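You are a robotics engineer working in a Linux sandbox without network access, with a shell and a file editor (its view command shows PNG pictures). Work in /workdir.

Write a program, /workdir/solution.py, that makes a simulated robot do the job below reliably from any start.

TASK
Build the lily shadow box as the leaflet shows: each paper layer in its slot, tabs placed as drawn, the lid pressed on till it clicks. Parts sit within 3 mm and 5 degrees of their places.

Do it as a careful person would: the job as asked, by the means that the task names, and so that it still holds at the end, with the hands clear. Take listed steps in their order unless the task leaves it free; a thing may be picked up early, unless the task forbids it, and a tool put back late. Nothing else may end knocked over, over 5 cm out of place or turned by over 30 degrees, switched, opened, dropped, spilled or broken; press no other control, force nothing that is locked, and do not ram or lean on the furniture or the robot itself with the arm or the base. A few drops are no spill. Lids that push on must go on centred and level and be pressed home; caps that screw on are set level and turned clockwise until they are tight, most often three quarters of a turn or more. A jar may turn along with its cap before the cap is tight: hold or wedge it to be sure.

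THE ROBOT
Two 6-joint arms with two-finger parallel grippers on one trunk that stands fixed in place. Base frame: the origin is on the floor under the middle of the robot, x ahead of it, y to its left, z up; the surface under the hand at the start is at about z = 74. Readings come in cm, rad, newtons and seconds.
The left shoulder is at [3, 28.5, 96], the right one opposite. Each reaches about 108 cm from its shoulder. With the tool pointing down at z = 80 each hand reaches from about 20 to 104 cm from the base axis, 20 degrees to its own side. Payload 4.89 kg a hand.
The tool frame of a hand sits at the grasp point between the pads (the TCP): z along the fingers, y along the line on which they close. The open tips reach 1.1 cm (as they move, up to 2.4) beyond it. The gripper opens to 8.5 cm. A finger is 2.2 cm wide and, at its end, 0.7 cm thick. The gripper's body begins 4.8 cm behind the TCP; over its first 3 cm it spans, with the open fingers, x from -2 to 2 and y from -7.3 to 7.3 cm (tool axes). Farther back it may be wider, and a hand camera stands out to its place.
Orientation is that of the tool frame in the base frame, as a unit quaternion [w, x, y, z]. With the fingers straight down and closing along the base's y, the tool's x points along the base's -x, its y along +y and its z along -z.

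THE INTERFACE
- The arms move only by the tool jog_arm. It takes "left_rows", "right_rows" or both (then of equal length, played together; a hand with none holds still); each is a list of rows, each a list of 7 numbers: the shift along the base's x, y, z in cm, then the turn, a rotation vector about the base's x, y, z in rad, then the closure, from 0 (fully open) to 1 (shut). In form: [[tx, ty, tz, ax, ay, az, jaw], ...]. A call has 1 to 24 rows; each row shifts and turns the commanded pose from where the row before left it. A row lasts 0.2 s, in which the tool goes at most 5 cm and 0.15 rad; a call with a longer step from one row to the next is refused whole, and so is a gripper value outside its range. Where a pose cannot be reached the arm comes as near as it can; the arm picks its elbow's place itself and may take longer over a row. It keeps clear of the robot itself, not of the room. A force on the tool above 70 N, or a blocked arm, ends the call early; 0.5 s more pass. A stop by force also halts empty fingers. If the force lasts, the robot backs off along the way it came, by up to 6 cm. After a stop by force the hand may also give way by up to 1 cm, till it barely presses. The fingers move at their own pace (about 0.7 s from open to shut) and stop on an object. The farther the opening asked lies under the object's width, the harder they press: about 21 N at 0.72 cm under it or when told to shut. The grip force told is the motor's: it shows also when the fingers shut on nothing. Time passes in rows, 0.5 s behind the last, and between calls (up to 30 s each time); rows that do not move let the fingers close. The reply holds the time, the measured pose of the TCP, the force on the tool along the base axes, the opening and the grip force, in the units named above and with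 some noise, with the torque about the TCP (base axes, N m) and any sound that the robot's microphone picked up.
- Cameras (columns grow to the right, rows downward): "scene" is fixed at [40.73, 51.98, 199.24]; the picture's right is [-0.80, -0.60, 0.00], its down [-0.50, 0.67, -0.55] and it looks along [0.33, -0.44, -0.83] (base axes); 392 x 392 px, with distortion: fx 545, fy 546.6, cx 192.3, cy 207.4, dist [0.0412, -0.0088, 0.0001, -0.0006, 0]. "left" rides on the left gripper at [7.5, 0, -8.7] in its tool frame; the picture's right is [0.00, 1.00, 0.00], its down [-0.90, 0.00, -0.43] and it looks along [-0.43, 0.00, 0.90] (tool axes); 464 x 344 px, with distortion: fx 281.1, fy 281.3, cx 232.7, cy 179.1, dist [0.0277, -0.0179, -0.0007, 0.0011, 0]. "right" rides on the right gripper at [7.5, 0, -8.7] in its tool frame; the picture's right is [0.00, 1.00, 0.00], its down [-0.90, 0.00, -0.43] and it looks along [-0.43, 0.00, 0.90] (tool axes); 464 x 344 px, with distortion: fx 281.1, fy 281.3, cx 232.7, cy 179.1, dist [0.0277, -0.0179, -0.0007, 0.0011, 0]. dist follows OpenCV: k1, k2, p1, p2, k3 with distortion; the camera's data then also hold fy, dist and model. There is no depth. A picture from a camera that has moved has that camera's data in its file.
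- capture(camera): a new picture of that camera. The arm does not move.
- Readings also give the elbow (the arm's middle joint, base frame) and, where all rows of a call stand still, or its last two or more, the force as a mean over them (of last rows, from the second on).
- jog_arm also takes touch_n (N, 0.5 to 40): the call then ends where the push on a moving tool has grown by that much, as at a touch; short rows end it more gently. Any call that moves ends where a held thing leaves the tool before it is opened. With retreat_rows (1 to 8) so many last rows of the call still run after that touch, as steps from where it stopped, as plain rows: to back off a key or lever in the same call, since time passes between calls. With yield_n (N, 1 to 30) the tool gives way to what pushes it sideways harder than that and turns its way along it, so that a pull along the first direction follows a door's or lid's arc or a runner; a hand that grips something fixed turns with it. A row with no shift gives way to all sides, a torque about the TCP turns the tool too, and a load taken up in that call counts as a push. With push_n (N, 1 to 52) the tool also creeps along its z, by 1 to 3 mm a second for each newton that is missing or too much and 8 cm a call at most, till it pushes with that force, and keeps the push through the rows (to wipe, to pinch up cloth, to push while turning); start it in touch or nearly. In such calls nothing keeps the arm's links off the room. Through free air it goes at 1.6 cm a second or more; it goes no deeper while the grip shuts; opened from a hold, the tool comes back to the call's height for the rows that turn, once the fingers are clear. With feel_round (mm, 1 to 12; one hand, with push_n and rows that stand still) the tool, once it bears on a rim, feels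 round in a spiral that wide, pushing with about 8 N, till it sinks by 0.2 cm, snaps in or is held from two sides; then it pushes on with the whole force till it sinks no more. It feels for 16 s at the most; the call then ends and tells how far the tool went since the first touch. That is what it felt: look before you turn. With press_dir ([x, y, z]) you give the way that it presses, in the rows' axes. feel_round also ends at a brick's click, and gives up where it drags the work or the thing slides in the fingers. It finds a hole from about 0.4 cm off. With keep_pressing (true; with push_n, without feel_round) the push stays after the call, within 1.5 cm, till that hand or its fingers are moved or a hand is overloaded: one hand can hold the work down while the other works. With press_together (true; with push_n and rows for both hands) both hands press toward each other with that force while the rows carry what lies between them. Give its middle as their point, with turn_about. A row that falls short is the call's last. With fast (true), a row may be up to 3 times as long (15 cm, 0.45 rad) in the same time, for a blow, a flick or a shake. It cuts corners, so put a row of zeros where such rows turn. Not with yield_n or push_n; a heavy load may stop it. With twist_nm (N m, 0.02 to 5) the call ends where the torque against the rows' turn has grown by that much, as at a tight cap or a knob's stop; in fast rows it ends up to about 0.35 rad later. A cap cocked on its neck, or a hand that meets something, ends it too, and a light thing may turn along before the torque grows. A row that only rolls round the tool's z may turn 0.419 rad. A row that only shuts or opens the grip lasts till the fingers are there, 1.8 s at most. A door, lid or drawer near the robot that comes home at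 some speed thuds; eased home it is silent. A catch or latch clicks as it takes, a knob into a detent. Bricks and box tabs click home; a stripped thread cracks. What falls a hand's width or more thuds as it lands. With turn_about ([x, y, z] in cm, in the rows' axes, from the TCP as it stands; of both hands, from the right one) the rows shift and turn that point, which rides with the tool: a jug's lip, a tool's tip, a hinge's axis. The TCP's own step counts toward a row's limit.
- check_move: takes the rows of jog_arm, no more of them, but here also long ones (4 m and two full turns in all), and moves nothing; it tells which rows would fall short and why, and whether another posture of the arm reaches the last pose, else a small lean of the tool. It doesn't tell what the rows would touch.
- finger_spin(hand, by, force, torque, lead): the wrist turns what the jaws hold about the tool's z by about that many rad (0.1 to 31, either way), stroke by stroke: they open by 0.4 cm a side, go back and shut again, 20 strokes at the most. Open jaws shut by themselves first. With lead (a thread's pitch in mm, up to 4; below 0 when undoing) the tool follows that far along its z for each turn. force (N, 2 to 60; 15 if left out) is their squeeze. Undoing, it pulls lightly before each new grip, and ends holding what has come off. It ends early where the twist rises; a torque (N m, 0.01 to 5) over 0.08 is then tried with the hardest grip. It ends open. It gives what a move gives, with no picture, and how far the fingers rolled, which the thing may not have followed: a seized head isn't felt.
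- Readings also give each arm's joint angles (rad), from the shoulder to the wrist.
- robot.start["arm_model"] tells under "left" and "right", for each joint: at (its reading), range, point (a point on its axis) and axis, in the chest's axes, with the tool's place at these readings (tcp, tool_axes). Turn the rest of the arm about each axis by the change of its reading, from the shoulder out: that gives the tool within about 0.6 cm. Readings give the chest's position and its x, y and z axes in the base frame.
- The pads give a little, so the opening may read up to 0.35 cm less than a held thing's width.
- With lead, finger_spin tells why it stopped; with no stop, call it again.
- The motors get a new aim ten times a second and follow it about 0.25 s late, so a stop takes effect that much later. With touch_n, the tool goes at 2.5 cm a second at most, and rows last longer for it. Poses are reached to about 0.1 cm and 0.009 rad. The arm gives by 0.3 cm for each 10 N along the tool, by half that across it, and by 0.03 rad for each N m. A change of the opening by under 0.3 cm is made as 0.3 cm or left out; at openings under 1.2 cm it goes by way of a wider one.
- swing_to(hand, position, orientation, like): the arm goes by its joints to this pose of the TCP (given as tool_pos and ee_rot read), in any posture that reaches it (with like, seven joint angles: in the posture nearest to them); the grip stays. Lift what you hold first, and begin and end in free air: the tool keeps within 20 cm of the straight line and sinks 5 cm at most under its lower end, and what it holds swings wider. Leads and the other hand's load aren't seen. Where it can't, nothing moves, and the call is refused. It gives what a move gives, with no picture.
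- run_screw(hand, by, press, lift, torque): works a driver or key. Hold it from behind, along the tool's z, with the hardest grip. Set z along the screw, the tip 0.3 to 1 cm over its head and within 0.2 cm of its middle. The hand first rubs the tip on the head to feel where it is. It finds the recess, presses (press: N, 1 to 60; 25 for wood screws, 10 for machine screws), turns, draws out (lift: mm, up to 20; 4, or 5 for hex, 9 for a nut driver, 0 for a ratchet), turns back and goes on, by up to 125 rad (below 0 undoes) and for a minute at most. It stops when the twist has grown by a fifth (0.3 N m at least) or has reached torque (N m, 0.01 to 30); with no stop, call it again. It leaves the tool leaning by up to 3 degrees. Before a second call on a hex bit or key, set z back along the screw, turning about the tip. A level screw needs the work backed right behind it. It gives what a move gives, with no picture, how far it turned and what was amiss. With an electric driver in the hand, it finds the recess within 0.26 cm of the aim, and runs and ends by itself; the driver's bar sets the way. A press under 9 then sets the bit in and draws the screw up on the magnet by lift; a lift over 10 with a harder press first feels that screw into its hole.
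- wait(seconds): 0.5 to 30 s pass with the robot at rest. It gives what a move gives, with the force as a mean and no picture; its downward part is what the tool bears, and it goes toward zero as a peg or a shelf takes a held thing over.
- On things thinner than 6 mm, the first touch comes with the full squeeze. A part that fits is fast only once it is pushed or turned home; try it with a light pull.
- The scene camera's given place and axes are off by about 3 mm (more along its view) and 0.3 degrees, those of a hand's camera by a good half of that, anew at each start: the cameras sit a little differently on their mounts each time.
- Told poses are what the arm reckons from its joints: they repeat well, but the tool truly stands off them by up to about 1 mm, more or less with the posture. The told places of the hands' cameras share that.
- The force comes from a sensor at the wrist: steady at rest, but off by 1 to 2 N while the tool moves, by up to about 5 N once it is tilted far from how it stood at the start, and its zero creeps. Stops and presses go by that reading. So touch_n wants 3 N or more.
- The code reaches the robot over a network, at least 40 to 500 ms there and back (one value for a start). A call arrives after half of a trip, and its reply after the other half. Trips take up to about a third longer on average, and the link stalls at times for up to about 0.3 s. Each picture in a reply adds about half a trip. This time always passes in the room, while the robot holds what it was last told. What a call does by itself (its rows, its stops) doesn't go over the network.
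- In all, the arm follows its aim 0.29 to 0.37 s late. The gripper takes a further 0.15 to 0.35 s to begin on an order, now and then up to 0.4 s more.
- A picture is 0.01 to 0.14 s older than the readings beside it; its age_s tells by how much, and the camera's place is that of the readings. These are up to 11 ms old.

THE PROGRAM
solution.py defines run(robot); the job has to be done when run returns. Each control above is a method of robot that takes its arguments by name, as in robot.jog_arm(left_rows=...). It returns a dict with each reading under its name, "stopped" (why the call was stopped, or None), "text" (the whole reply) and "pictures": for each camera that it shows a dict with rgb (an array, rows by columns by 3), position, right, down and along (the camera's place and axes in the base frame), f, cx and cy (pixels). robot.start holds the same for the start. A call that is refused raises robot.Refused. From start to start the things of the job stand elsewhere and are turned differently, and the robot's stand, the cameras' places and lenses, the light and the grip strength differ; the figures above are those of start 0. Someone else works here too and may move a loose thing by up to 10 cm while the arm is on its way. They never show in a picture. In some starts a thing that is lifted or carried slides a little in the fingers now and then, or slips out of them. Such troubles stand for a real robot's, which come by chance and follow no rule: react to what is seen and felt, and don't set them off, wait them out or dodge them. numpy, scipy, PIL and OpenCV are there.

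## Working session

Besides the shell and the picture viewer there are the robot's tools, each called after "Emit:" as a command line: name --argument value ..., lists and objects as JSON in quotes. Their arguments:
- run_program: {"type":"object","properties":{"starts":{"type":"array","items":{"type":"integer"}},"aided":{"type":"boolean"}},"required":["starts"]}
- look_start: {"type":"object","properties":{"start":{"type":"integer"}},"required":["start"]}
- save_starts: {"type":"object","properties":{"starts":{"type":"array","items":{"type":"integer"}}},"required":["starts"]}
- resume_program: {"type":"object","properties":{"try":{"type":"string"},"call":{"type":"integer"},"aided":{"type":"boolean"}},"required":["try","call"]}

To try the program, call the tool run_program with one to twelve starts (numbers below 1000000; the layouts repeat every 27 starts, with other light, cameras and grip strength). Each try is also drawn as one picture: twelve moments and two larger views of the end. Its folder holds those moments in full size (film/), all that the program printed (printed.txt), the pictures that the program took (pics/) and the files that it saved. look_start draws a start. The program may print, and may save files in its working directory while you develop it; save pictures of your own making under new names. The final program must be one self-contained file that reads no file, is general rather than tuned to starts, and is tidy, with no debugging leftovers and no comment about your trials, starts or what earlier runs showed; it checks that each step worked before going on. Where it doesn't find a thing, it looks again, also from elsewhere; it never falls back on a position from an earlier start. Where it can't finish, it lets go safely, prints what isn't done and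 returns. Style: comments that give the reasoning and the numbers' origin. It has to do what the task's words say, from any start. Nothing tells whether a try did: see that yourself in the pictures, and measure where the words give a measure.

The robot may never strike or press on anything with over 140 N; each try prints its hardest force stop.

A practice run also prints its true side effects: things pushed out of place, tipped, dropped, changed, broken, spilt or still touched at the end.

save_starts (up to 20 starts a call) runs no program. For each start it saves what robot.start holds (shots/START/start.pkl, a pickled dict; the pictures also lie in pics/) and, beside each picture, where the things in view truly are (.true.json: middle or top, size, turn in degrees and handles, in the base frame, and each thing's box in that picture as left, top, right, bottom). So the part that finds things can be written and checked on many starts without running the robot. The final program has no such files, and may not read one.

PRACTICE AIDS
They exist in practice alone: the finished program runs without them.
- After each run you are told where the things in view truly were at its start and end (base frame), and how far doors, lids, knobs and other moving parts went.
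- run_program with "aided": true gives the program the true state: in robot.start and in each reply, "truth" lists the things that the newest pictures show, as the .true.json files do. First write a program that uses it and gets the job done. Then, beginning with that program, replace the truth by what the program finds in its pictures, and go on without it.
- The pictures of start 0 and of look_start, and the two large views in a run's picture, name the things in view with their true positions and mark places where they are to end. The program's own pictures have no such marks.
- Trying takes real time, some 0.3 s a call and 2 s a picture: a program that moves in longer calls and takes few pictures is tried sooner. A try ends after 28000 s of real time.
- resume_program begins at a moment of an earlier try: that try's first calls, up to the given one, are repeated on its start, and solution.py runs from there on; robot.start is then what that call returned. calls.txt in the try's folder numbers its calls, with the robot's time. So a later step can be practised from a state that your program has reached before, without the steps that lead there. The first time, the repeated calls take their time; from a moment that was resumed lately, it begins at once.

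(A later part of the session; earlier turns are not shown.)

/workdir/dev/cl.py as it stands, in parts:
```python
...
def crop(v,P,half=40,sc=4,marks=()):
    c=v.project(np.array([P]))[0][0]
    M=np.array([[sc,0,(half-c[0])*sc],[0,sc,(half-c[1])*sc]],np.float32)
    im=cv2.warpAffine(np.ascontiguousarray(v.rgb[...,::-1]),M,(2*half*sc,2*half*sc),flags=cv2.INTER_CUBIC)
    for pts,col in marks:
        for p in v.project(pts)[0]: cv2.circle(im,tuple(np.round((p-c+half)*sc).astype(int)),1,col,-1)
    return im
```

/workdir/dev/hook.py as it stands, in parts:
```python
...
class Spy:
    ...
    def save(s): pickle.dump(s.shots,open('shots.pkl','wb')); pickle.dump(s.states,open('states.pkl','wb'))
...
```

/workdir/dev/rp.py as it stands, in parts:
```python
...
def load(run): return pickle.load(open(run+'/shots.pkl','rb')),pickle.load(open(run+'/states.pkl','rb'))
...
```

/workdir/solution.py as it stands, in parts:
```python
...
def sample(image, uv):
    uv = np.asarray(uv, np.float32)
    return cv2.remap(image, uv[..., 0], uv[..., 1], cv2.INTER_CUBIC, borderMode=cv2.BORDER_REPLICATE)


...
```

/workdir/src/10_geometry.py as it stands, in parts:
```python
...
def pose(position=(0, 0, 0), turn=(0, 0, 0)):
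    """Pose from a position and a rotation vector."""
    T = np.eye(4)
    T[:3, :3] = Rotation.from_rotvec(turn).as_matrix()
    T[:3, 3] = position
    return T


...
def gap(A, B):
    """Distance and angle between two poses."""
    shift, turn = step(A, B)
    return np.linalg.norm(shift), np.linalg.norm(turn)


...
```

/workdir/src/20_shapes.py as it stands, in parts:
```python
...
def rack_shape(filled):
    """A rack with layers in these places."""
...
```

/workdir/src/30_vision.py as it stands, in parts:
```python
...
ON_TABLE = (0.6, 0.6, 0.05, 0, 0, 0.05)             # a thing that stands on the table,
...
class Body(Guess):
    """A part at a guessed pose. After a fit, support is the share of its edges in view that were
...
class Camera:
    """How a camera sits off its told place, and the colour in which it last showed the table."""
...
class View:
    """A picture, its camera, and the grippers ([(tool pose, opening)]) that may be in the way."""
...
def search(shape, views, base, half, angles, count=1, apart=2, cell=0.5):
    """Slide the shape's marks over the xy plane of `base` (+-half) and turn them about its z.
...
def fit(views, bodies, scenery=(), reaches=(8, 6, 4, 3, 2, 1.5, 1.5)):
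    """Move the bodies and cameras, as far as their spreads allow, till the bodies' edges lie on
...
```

```bash
cd /workdir && for r in runs/044_*; do echo $r rec $(( $(grep -c wait $r/calls.txt) - 1 )) "printed: $(cat $r/printed.txt | head -c 200)"; done; cat dev/check.py; ls runs/044_start77123 runs/044_start77123/film; tail -5 runs/044_start77123/calls.txt
```

```text
runs/044_start121609 rec 0 printed: 
runs/044_start196774 rec 0 printed: 
runs/044_start28351 rec 0 printed: 
runs/044_start354290 rec 0 printed: 
runs/044_start458836 rec 2 printed: 
runs/044_start513408 rec 5 printed: 
runs/044_start640917 rec 0 printed: 
runs/044_start705142 rec 2 printed: 
runs/044_start77123 rec 0 printed: 
runs/044_start872065 rec 0 printed: 
runs/044_start963527 rec 0 printed: 
runs/044_start9871 rec 1 printed: 
# check.py out run:x,y,yaw ... : last views of the open box with the leaflet's tab places drawn in
exec(open('/workdir/dev/rp.py').read())
from PIL import Image
ims=[]
for a in sys.argv[2:]:
    run,p,*pick=a.split(':'); x,y,yaw=map(float,p.split(',')); B=pose((x,y,74),np.radians(yaw)*Z)
    files=sorted(glob.glob('/workdir/runs/%s/pics/*_[lr]*.json'%run),key=lambda f:int(os.path.basename(f).split('_')[0]))
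    files=[f for f in files if not f.endswith('true.json')]
    cams={'left':Camera(),'right':Camera()}; V=[]
    for f in files[:10]+files[-130:]:
        d=json.load(open(f)); d['rgb']=np.array(Image.open(f[:-4]+'png').convert('RGB'))
        V.append((os.path.basename(f)[:-5],View(d,cams[f.split('_')[-1][:-5]],[]),d['rgb']))
    def score(v):
        s=[]
        for n in TABS:
            uv,ok=v.project(apply(B@in_box(n),[(TABS[n]+dx,-0.3,0) for dx in (-.5,0,.5)]))
            s.append(sample(v.feature(n),uv[None]).mean()*ok.all())
        return np.array(s)
    S=[score(v) for _,v,_ in V[10:]]
    best=max(range(len(S)),key=lambda k:(np.sort(S[k])[1]>0.5 and S[k][7]>0.5 and V[10+k][1].T[2,2]<-0.8 and 'right' in V[10+k][0],k))
    if pick: best=[n for n,_,_ in V[10:]].index(pick[0])
    name,v,rgb=V[10+best]
    box=Body(box_shape(),B); v.mount=Guess(np.eye(4),MOUNT); L=[Body(LAYERS[n],B@in_box(n)) for n in TABS]; fit([v],[box],L)
    # rectified onto the level of the tabs' tops: window at the bottom
    k=22; g=np.stack(np.meshgrid(np.arange(-8,8,1/k),np.arange(5,-5,-1/k)),-1); P=apply(B,np.concatenate([g,np.full(g.shape[:2]+(1,),14.6)],-1))
    im=np.ascontiguousarray(sample(rgb,v.project(P)[0])[...,::-1])
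    for n in TABS:
        c=in_box(n)[1,3]; cv2.rectangle(im,(int((TABS[n]-1.2+8)*k),int((5-c-.2)*k)),(int((TABS[n]+1.2+8)*k),int((5-c+.2)*k)),(255,0,255),1)
    cv2.putText(im,run[4:]+' '+name,(2,12),0,0.45,(0,0,255),1); ims.append(im); print(run,name,S[best].round(1),'%.2f'%box.support)
tile(ims,4,sys.argv[1])
runs/044_start77123:
calls.txt
film
film.png
pics
printed.txt
solution.py

runs/044_start77123/film:
00_0s.png
01_28s.png
02_71s.png
03_94s.png
04_144s.png
05_180s.png
06_261s.png
07_327s.png
08_452s.png
09_563s.png
10_740s.png
11_781s.png
371 769.0 s wait
372 770.5 s jog_arm
373 774.6 s jog_arm
374 776.2 s jog_arm
375 780.6 s jog_arm
```

```bash
cd /workdir && OMP_NUM_THREADS=1 python dev/check.py view/c.png 044_start77123:70.4,-4.0,-90 044_start640917:72.7,0.1,90 044_start28351:72.8,0.2,-90 044_start513408:72.7,-0.1,-90 044_start196774:72.2,4.2,90 044_start872065:73.5,-0.1,-90 044_start354290:72.4,-1.9,-90 044_start9871:70.2,-2.1,90 044_start458836:72.4,4.2,90 044_start705142:73.3,1.8,90 044_start121609:72.3,-0.1,-90 044_start963527:73.2,2.0,90
python - <<'E'
from PIL import Image
import glob,os
runs="77123 640917 28351 513408 196774 872065 354290 9871 458836 705142 121609 963527".split()
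from PIL import ImageDraw
W=260
S=Image.new('RGB',(W*6,W*4))
for i,r in enumerate(runs):
    f=sorted(glob.glob(f'/workdir/runs/044_start{r}/film/*.png'))
    for j,p in enumerate((f[0],f[-1])):
        im=Image.open(p).convert('RGB').resize((W,W)); ImageDraw.Draw(im).text((2,2),r,fill=(255,0,0))
        S.paste(im,(((i%3)*2+j)*W,(i//3)*W))
S.save('/workdir/view/d.png')
E
```

```text
044_start77123 379_right [0.6 0.9 0.9 1.  1.  1.  0.8 1. ] 0.96
044_start640917 383_right [0.5 0.9 0.9 1.  1.  1.  0.9 0.9] 1.00
044_start28351 374_right [0.8 0.9 0.9 0.9 1.  1.  0.8 0.9] 0.97
044_start513408 566_right [0.6 0.8 0.9 1.  1.  0.8 0.6 0.8] 0.96
044_start196774 437_right [0.2 0.9 1.  1.  1.  1.  0.9 1. ] 0.95
044_start872065 394_right [0.5 0.9 0.9 0.9 1.  1.  0.9 0.9] 0.99
044_start354290 363_right [0.7 0.9 0.9 0.9 1.  1.  0.9 1. ] 0.92
044_start9871 440_right [0.1 0.9 1.  0.8 0.7 0.8 0.9 0.9] 0.86
044_start458836 571_left [0. 0. 0. 0. 0. 0. 0. 0.] 0.00
044_start705142 483_right [0.4 0.9 0.9 1.  1.  1.  0.9 0.9] 0.98
044_start121609 371_right [0.7 0.9 0.9 0.9 1.  1.  0.8 0.9] 0.97
044_start963527 391_right [0.3 0.9 1.  1.  1.  0.9 0.9 0.9] 0.99
```

View /workdir/view/c.png

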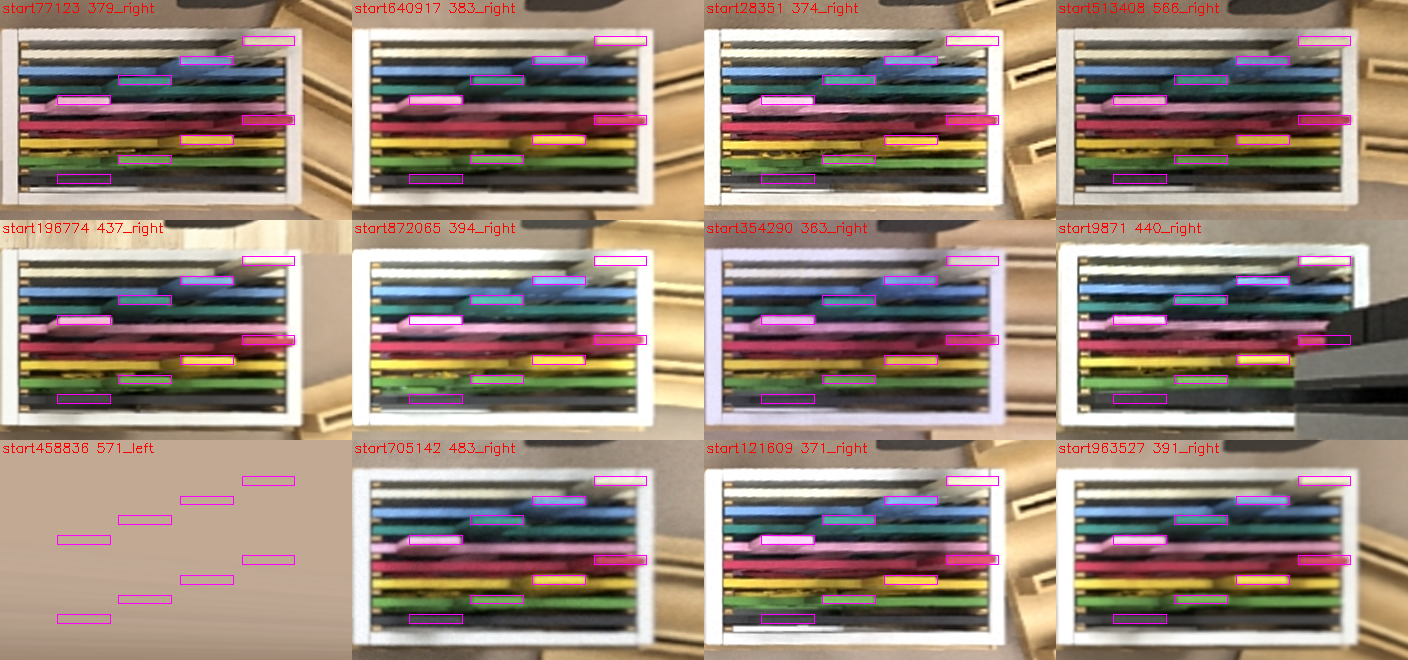

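View /workdir/view/d.png

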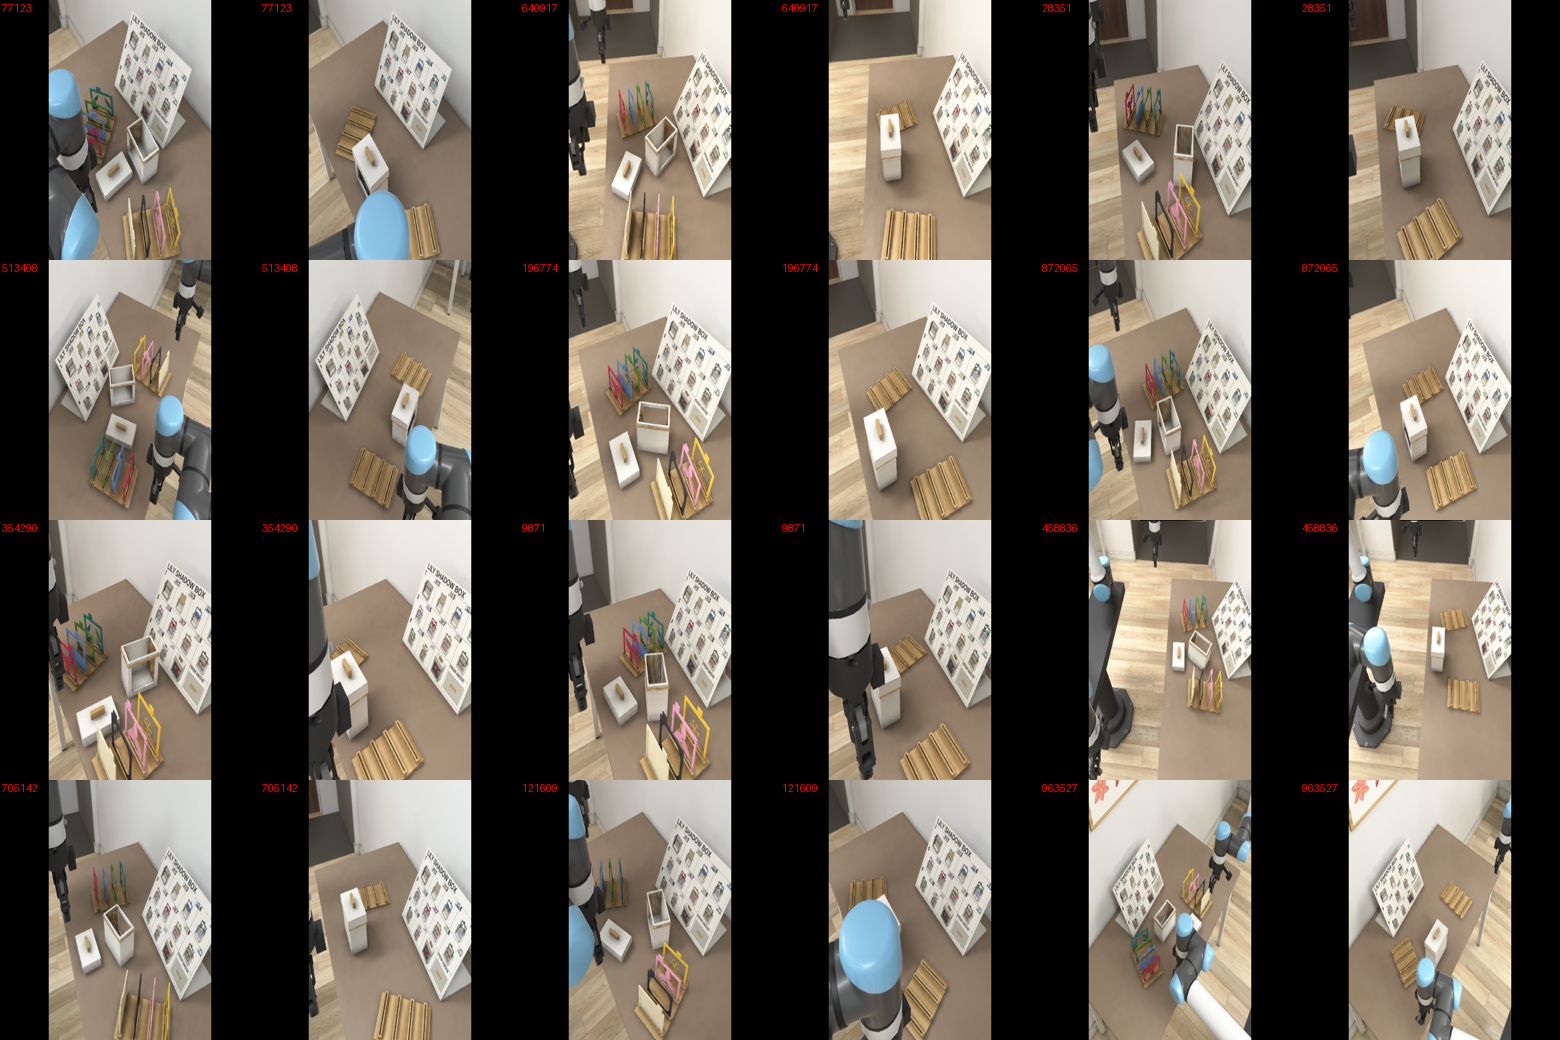

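```bash
cd /workdir && cat dev/rp.py | head -60; ls runs/044_start458836/pics | grep -v json | sort -n | tail -70 | tr '\n' ' '; grep -n "wait" runs/044_start458836/calls.txt; cat dev/pics.py
```

```text
# offline replay helpers
import pickle,json,glob,sys,time,os
for f in sorted(glob.glob('/workdir/src/[1-9]*.py')): exec(open(f).read())
np.set_printoptions(precision=2, suppress=True, linewidth=200)
VERB=[False]
def log(*a):
    if VERB[0]: print(*a)
def qT(p,q):
    T=np.eye(4); T[:3,:3]=Rotation.from_quat([q[1],q[2],q[3],q[0]]).as_matrix(); T[:3,3]=p; return T
def grippers(r): return [(qT(r[h+'_tool_pos'],r[h+'_ee_rot']),r[h+'_grip_width']) for h in ('left','right')]
def trueT(t):
    c=np.array(t['centre']); T=pose(c,np.radians(t['yaw'])*Z)
    if 'layer' in t['name']: return T@pose((0,0,6.8))@UPRIGHT
    return T@pose((0,0,-t['size'][2]/2))
def load(run): return pickle.load(open(run+'/shots.pkl','rb')),pickle.load(open(run+'/states.pkl','rb'))
class FakeRobot:
    Refused=RuntimeError
    def __init__(s,start): s.start=start
_parts={}
def part_of(name,T):
    if name not in _parts:
        n=name.split()[0]
        _parts[name]=Part('lid',lid_shape(),T,SEATS,lid_grips()) if n=='lid' else Part(name,LAYERS[n],T,[in_box(n)],layer_grips(n))
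    _parts[name].place(T,ON_TABLE); return _parts[name]
def restore(st,read,job=None):
    job=job or Job(FakeRobot(read))
    job.box=Body(box_shape(),st['box'],ON_TABLE); job.lid=part_of('lid',st['lid']); job.table=st['table']; job.built=list(st['built']); job.closed=st['closed']
    job.layer=st['layer'] and part_of(*st['layer'])
    job.racks=[]
    for T,l,p in st['racks']:
        r=Rack(T); r.layers=dict(l); r.pulled=p.copy(); job.racks.append(r)
    for n,(M,tint,c) in st['cams'].items():
        a=job.arms[n]; a.camera.mount=Guess(M); a.camera.table_tint=tint; a.closure=c
    return job
def view(job,s): return View(s,job.arms[s['cam']].camera,grippers(s['read']))
def truth(s,name):
    key='shadow box lid' if name=='lid' else 'shadow box' if name=='box' else name.split()[0]+' paper layer'
    return next((t for t in s['truth'] or [] if t['name']==key),None)
Job.nm=lambda s,b:''; Job.err=lambda s,b:''; Job.off=lambda s,p,T:apply(T,p.shape.middle)
def draw(view,bodies,sc=2,reach=1.5,scenery=()):
    im=np.clip(view.image*np.array([160,140,120]),0,255).astype(np.uint8)[...,::-1]
    im=cv2.resize(im,None,fx=sc,fy=sc,interpolation=cv2.INTER_CUBIC)
    for b in bodies:
        P,n,o,w,l=find_edges(view,b,[x for x in [*bodies,*scenery] if x is not b],reach)
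        if not len(P): continue
        uv=view.project(P)[0]
        for p,oo,ww in zip(uv,o,w):
            cv2.circle(im,tuple(np.round(((p+.5)*sc-.5)*16).astype(int)),20,(0,255,0) if abs(oo)<.7 and ww>.3 else (0,0,255),-1,cv2.LINE_AA,4)
    return im
def tile(ims,cols,out):
    H=max(i.shape[0] for i in ims);W=max(i.shape[1] for i in ims)
    o=np.zeros(((len(ims)+cols-1)//cols*H,cols*W,3),np.uint8)
    for k,i in enumerate(ims): o[k//cols*H:k//cols*H+i.shape[0],k%cols*W:k%cols*W+i.shape[1]]=i
    cv2.imwrite(out,o)
282_left.png 283_right.png 286_left.png 287_right.png 293_left.png 294_right.png 302_left.png 303_right.png 312_right.png 322_right.png 327_right.png 337_right.png 338_left.png 341_right.png 342_left.png 344_right.png 345_left.png 353_left.png 354_right.png 360_left.png 369_left.png 370_right.png 374_left.png 375_right.png 377_left.png 378_right.png 386_left.png 387_right.png 393_right.png 403_right.png 404_left.png 407_right.png 408_left.png 415_right.png 416_left.png 425_left.png 426_right.png 432_left.png 442_left.png 443_right.png 446_left.png 447_right.png 451_left.png 452_right.png 460_left.png 461_right.png 468_right.png 477_right.png 478_left.png 481_right.png 482_left.png 484_right.png 485_left.png 494_left.png 495_right.png 502_left.png 512_left.png 513_right.png 516_left.png 517_right.png 519_left.png 520_right.png 522_left.png 523_right.png 533_left.png 534_right.png 543_right.png 552_right.png 561_left.png 571_left.png 112:112 259.2 s wait
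152:152 347.6 s wait
518:518 1107.6 s wait
# pics.py out scale cols run:call,call ...
import sys,pickle,cv2,numpy as np
out,sc,cols=sys.argv[1],float(sys.argv[2]),int(sys.argv[3]); ims=[]
for a in sys.argv[4:]:
    run,calls=a.split(':'); S=pickle.load(open('/workdir/runs/'+run+'/shots.pkl','rb'))
    for c in calls.split(','):
        s=min(S,key=lambda s:abs(s['call']-int(c)))
        i=cv2.resize(np.ascontiguousarray(s['rgb'][...,::-1]),None,fx=sc,fy=sc,interpolation=cv2.INTER_CUBIC if sc>=1 else cv2.INTER_AREA); cv2.putText(i,f"{run} {s['call']} {s['cam']} {s['tag']}",(2,12),0,0.4,(0,0,255),1); ims.append(i)
H,W=ims[0].shape[:2]; o=np.zeros(((len(ims)+cols-1)//cols*H,cols*W,3),np.uint8)
for k,i in enumerate(ims): o[k//cols*H:k//cols*H+H,k%cols*W:k%cols*W+W]=i
cv2.imwrite(out,o)
```

```bash
cd /workdir && OMP_NUM_THREADS=1 python dev/check.py view/e.png 044_start458836:72.4,4.2,90:495_right 044_start458836:72.4,4.2,90:494_left 044_start458836:72.4,4.2,90:461_right 044_start458836:72.4,4.2,90:513_right
cat > dev/rackend.py <<'E'
# rackend.py run:x,y,yaw/x,y,yaw ... : where the empty racks stand in the last picture that shows each, against their true start
exec(open('/workdir/dev/rp.py').read())
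from PIL import Image
for a in sys.argv[1:]:
    run,ps=a.split(':')
    files=sorted((f for f in glob.glob('/workdir/runs/%s/pics/*_[lr]*.json'%run) if not f.endswith('true.json')),key=lambda f:int(os.path.basename(f).split('_')[0]))
    cams={'left':Camera(),'right':Camera()}; V=[]
    for f in files[:8]+files[-12:]:
        d=json.load(open(f)); d['rgb']=np.array(Image.open(f[:-4]+'png').convert('RGB'))
        V.append((os.path.basename(f)[:-5],View(d,cams[f.split('_')[-1][:-5]],[])))
    for p in ps.split('/'):
        x,y,yaw=map(float,p.split(',')); T0=pose((x,y,74),np.radians(yaw)*Z); sh=rack_shape([])
        for name,v in V[:7:-1]:
            if ('left' in name)!=(y>0): continue
            out=[]
            for T in [T0]+[T for _,T in search(sh,[v],T0,(13,13),np.radians(np.arange(-30,31,5)),count=3)]:
                b=Body(sh,T,ON_TABLE); fit([v],[b]); out.append((b.support*b.seen,b.support,b.T))
            w,s,T=max(out,key=lambda o:o[0])
            if s>0.6 and w>500:
                print(run,name,'sup %.2f w %.0f'%(s,w),'off %.1f cm %.1f deg'%(np.hypot(*(T[:2,3]-T0[:2,3])),np.degrees(gap(T,T0)[1]))); break
        else: print(run,p,'not in the last pictures')
E
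OMP_NUM_THREADS=1 python dev/rackend.py 044_start196774:86.4,33.2,-75/92.9,-15.25,-93 044_start458836:86.4,33.2,-75/92.9,-15.25,-93 044_start872065:88.3,22.5,-85/85.7,-22.3,-94 044_start9871:89.1,17.8,-76/80.4,-29.2,-84 044_start705142:88.8,20.45,-97/82.75,-39.45,-127 044_start963527:88.0,18.9,-111 044_start513408:78.6,25.8,-85/80.3,-26.5,-96 044_start640917:76.9,22.3,-76/78.9,-28.2,-102 044_start354290:78.5,20.9,-74/77.3,-23.3,-91
```

```text
044_start458836 495_right [ 0.2  0.   0.  -0.   0.8  0.  -0.  -0. ] 0.99
044_start458836 494_left [0.6 1.  0.7 1.  0.9 0.7 0.9 0.8] 0.98
044_start458836 461_right [0.7 0.9 0.9 0.7 1.  0.6 0.8 0. ] 1.00
044_start458836 513_right [ 0.7  0.9  0.9  0.2 -0.   0.   0.   0. ] 0.88
044_start196774 493_left sup 0.79 w 1290 off 0.2 cm 0.5 deg
044_start196774 512_right sup 1.00 w 2081 off 0.8 cm 0.5 deg
044_start458836 571_left sup 0.93 w 1793 off 0.2 cm 0.1 deg
044_start458836 552_right sup 0.98 w 2012 off 0.8 cm 0.8 deg
044_start872065 450_left sup 0.92 w 1780 off 0.2 cm 0.4 deg
044_start872065 469_right sup 0.77 w 1263 off 0.5 cm 0.0 deg
044_start9871 516_left sup 0.84 w 1440 off 0.3 cm 0.7 deg
044_start9871 500_right sup 0.91 w 585 off 0.1 cm 0.3 deg
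044_start705142 535_left sup 0.82 w 1395 off 0.1 cm 0.7 deg
044_start705142 82.75,-39.45,-127 not in the last pictures
044_start963527 443_left sup 0.93 w 1394 off 0.3 cm 0.0 deg
044_start513408 575_left sup 0.87 w 526 off 0.3 cm 0.2 deg
044_start513408 606_right sup 0.92 w 619 off 0.3 cm 0.2 deg
044_start640917 422_left sup 0.95 w 929 off 0.3 cm 0.2 deg
044_start640917 78.9,-28.2,-102 not in the last pictures
044_start354290 401_left sup 0.94 w 902 off 0.3 cm 0.2 deg
044_start354290 371_right sup 0.79 w 551 off 0.5 cm 0.3 deg
```

View /workdir/view/e.png

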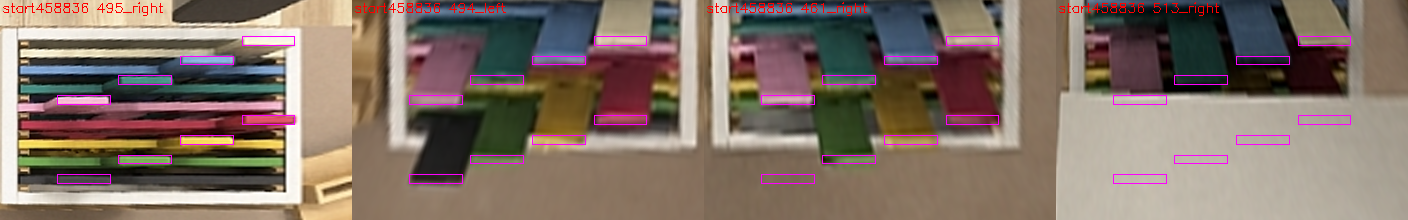

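View /workdir/runs/044_start513408/film.png

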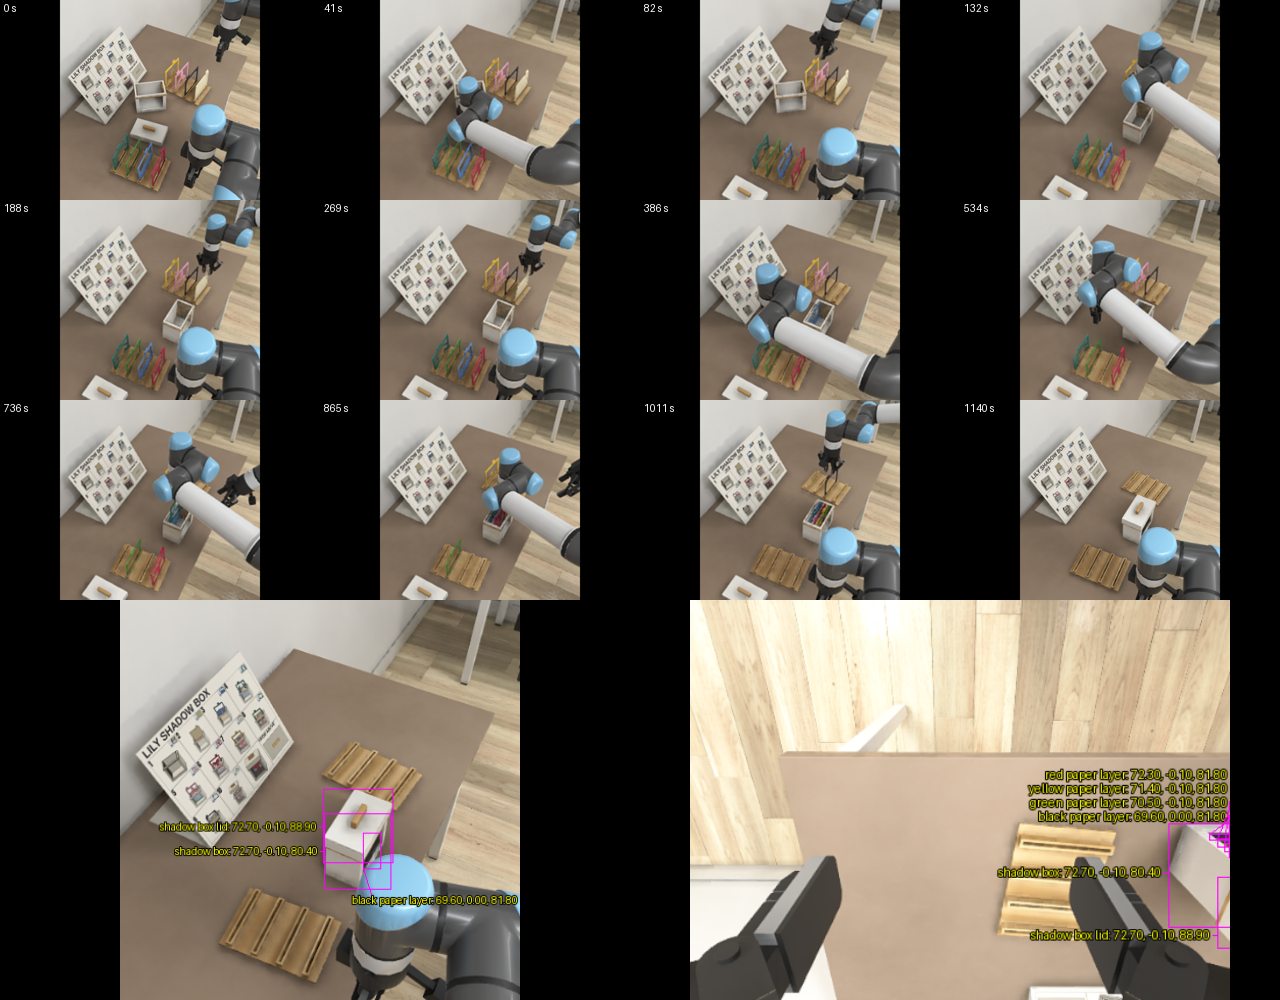

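```bash
cd /workdir && for s in 513408 458836 705142 9871; do echo == $s; grep wait runs/044_start$s/calls.txt | tr '\n' ';'; echo; done
python - <<'E'
from PIL import Image, ImageDraw
import glob,os,re
rows=[]
for s in (513408,458836,705142,9871):
    d=f'/workdir/runs/044_start{s}'
    calls=[l.split() for l in open(d+'/calls.txt') if l[0].isdigit()]
    waits=[i for i,c in enumerate(calls) if c[-1]=='wait'][:-1]
    caps=[i for i,c in enumerate(calls) if c[-1]=='capture']
    pics=sorted((p for p in glob.glob(d+'/pics/*.png') if not os.path.basename(p).startswith('000')),key=lambda p:int(os.path.basename(p).split('_')[0]))
    print(s,len(caps),len(pics))
    for w in waits:
        k=next(j for j,c in enumerate(caps) if c>w)
        print('  ',[' '.join(c) for c in calls[w-3:w+1]])
        rows.append((s,calls[w][0],[pics[j] for j in (k-1,k+4,k+5,k+7)]))
W,H=348,258
S=Image.new('RGB',(W*4,H*len(rows)))
for i,(s,w,ps) in enumerate(rows):
    for j,p in enumerate(ps):
        im=Image.open(p).convert('RGB').resize((W,H)); ImageDraw.Draw(im).text((2,2),f'{s} wait {w} {os.path.basename(p)}',fill=(255,0,0)); S.paste(im,(j*W,i*H))
S.crop((0,0,W*4,H*5)).save('/workdir/view/f.png'); S.crop((0,H*5,W*4,H*len(rows))).save('/workdir/view/g.png')
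E
```

```text
== 513408
80 195.8 s wait;181 399.1 s wait;219 477.1 s wait;259 560.5 s wait;297 639.0 s wait;551 1129.3 s wait;
== 458836
112 259.2 s wait;152 347.6 s wait;518 1107.6 s wait;
== 705142
76 176.3 s wait;146 330.1 s wait;482 994.4 s wait;
== 9871
293 588.7 s wait;465 930.1 s wait;
513408 142 142
   ['77 190.6 s jog_arm', '78 192.3 s jog_arm', '79 194.0 s jog_arm', '80 195.8 s wait']
   ['178 394.6 s jog_arm', '179 395.8 s jog_arm', '180 397.4 s jog_arm', '181 399.1 s wait']
   ['216 472.3 s jog_arm', '217 473.6 s jog_arm', '218 475.4 s jog_arm', '219 477.1 s wait']
   ['256 554.5 s jog_arm', '257 556.1 s jog_arm', '258 558.7 s jog_arm', '259 560.5 s wait']
   ['294 633.8 s jog_arm', '295 635.3 s jog_arm', '296 637.2 s jog_arm', '297 639.0 s wait']
458836 123 123
   ['109 254.2 s jog_arm', '110 255.9 s jog_arm', '111 257.4 s jog_arm', '112 259.2 s wait']
   ['149 337.7 s jog_arm', '150 344.3 s jog_arm', '151 345.8 s jog_arm', '152 347.6 s wait']
705142 119 119
   ['73 168.9 s jog_arm', '74 171.1 s jog_arm', '75 174.6 s jog_arm', '76 176.3 s wait']
   ['143 325.4 s jog_arm', '144 326.7 s jog_arm', '145 328.4 s jog_arm', '146 330.1 s wait']
9871 114 114
   ['290 583.2 s jog_arm', '291 585.4 s jog_arm', '292 587.2 s jog_arm', '293 588.7 s wait']
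```

View /workdir/view/f.png

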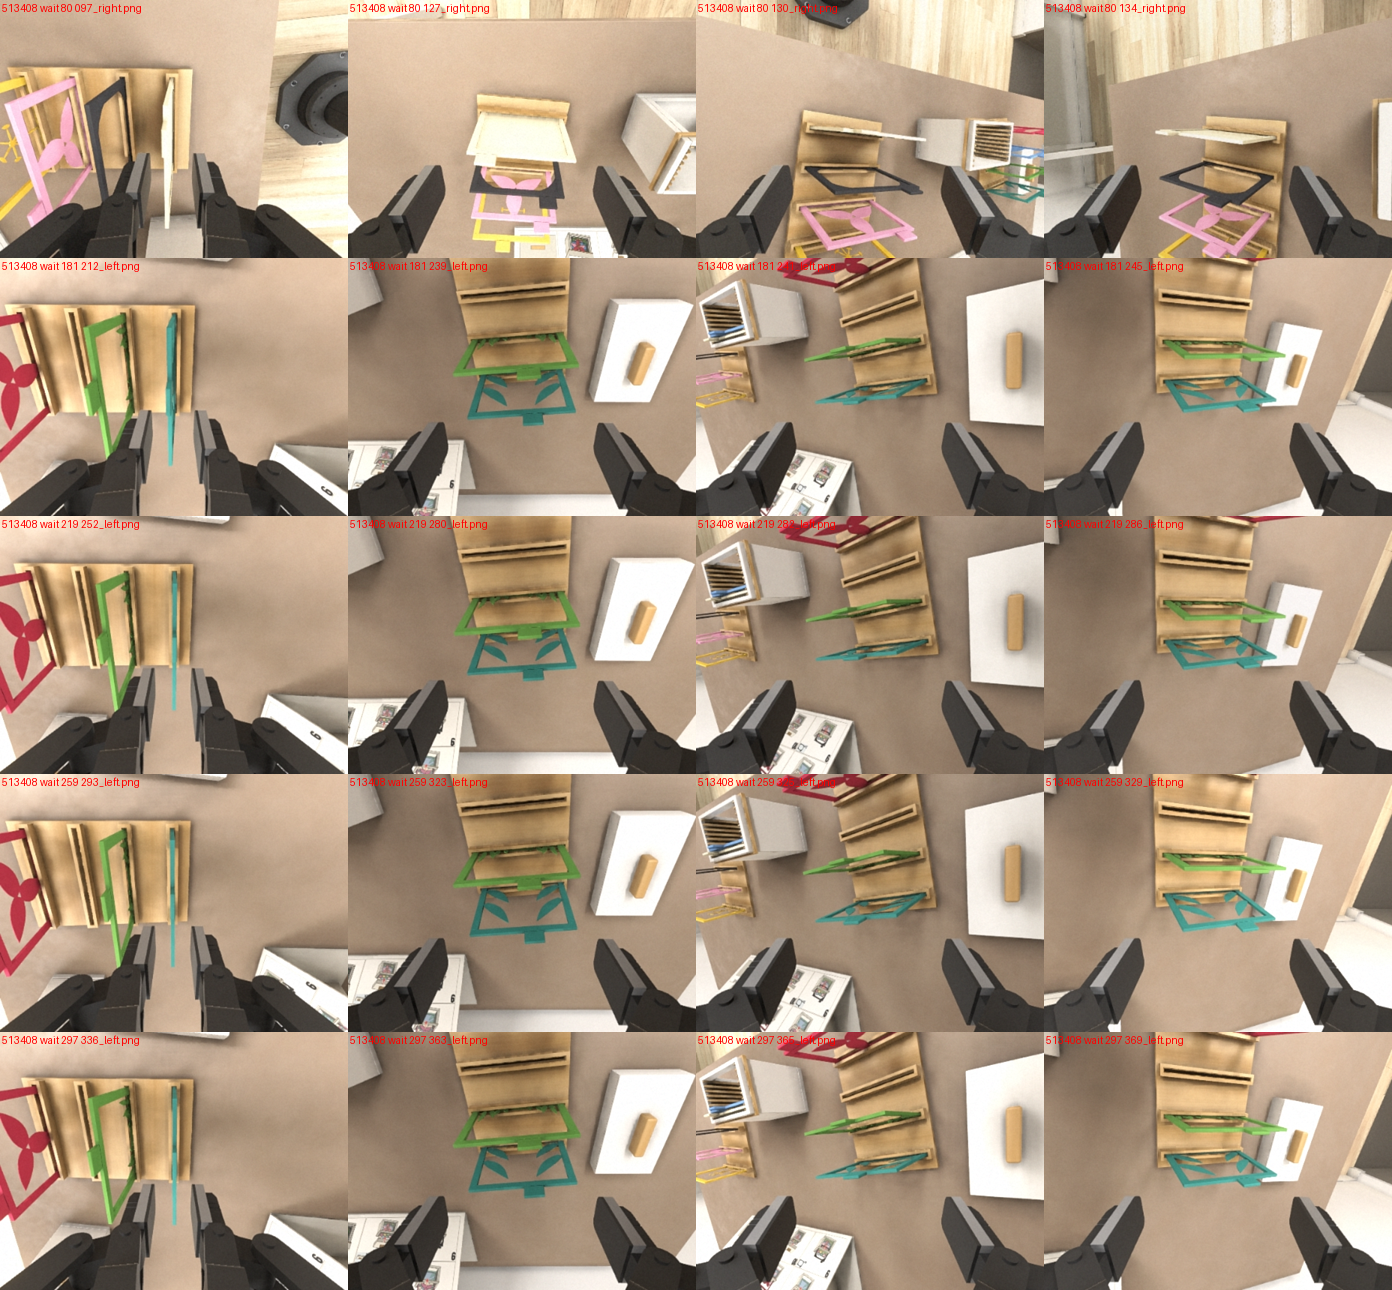

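View /workdir/view/g.png

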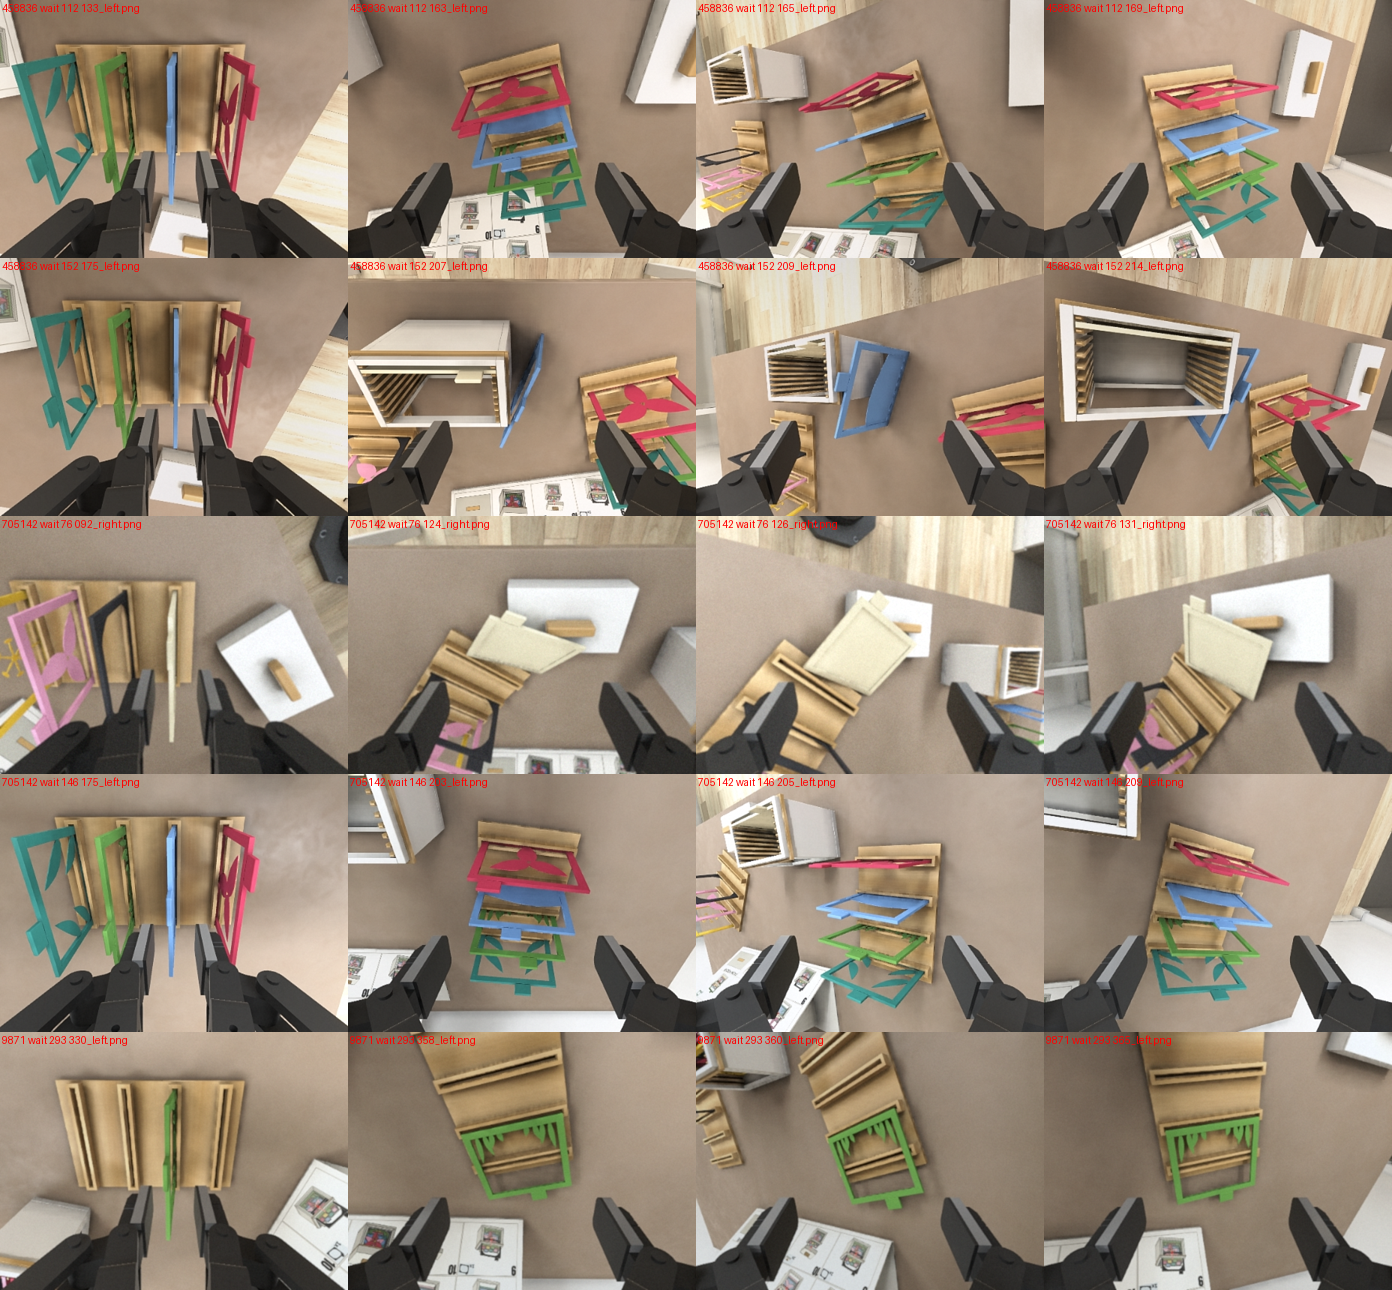

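```bash
cd /workdir && cmp solution.py runs/044_start77123/solution.py && echo same; python - <<'E'
import random
done={s%27 for s in [77123,640917,28351,513408,196774,872065,354290,9871,458836,705142,121609,963527]}
rest=[k for k in range(27) if k not in done]; print(len(done),rest)
random.seed(); pick=random.sample(rest,12)
print([27*random.randrange(200,37000)+k for k in pick],pick)
E
```

```text
same
10 [0, 2, 4, 6, 7, 8, 9, 12, 13, 14, 15, 17, 20, 21, 22, 24, 26]
[969606, 925123, 603449, 829167, 206037, 240848, 433923, 42943, 795219, 460178, 169607, 912661] [9, 22, 26, 24, 0, 8, 6, 13, 15, 17, 20, 7]
```

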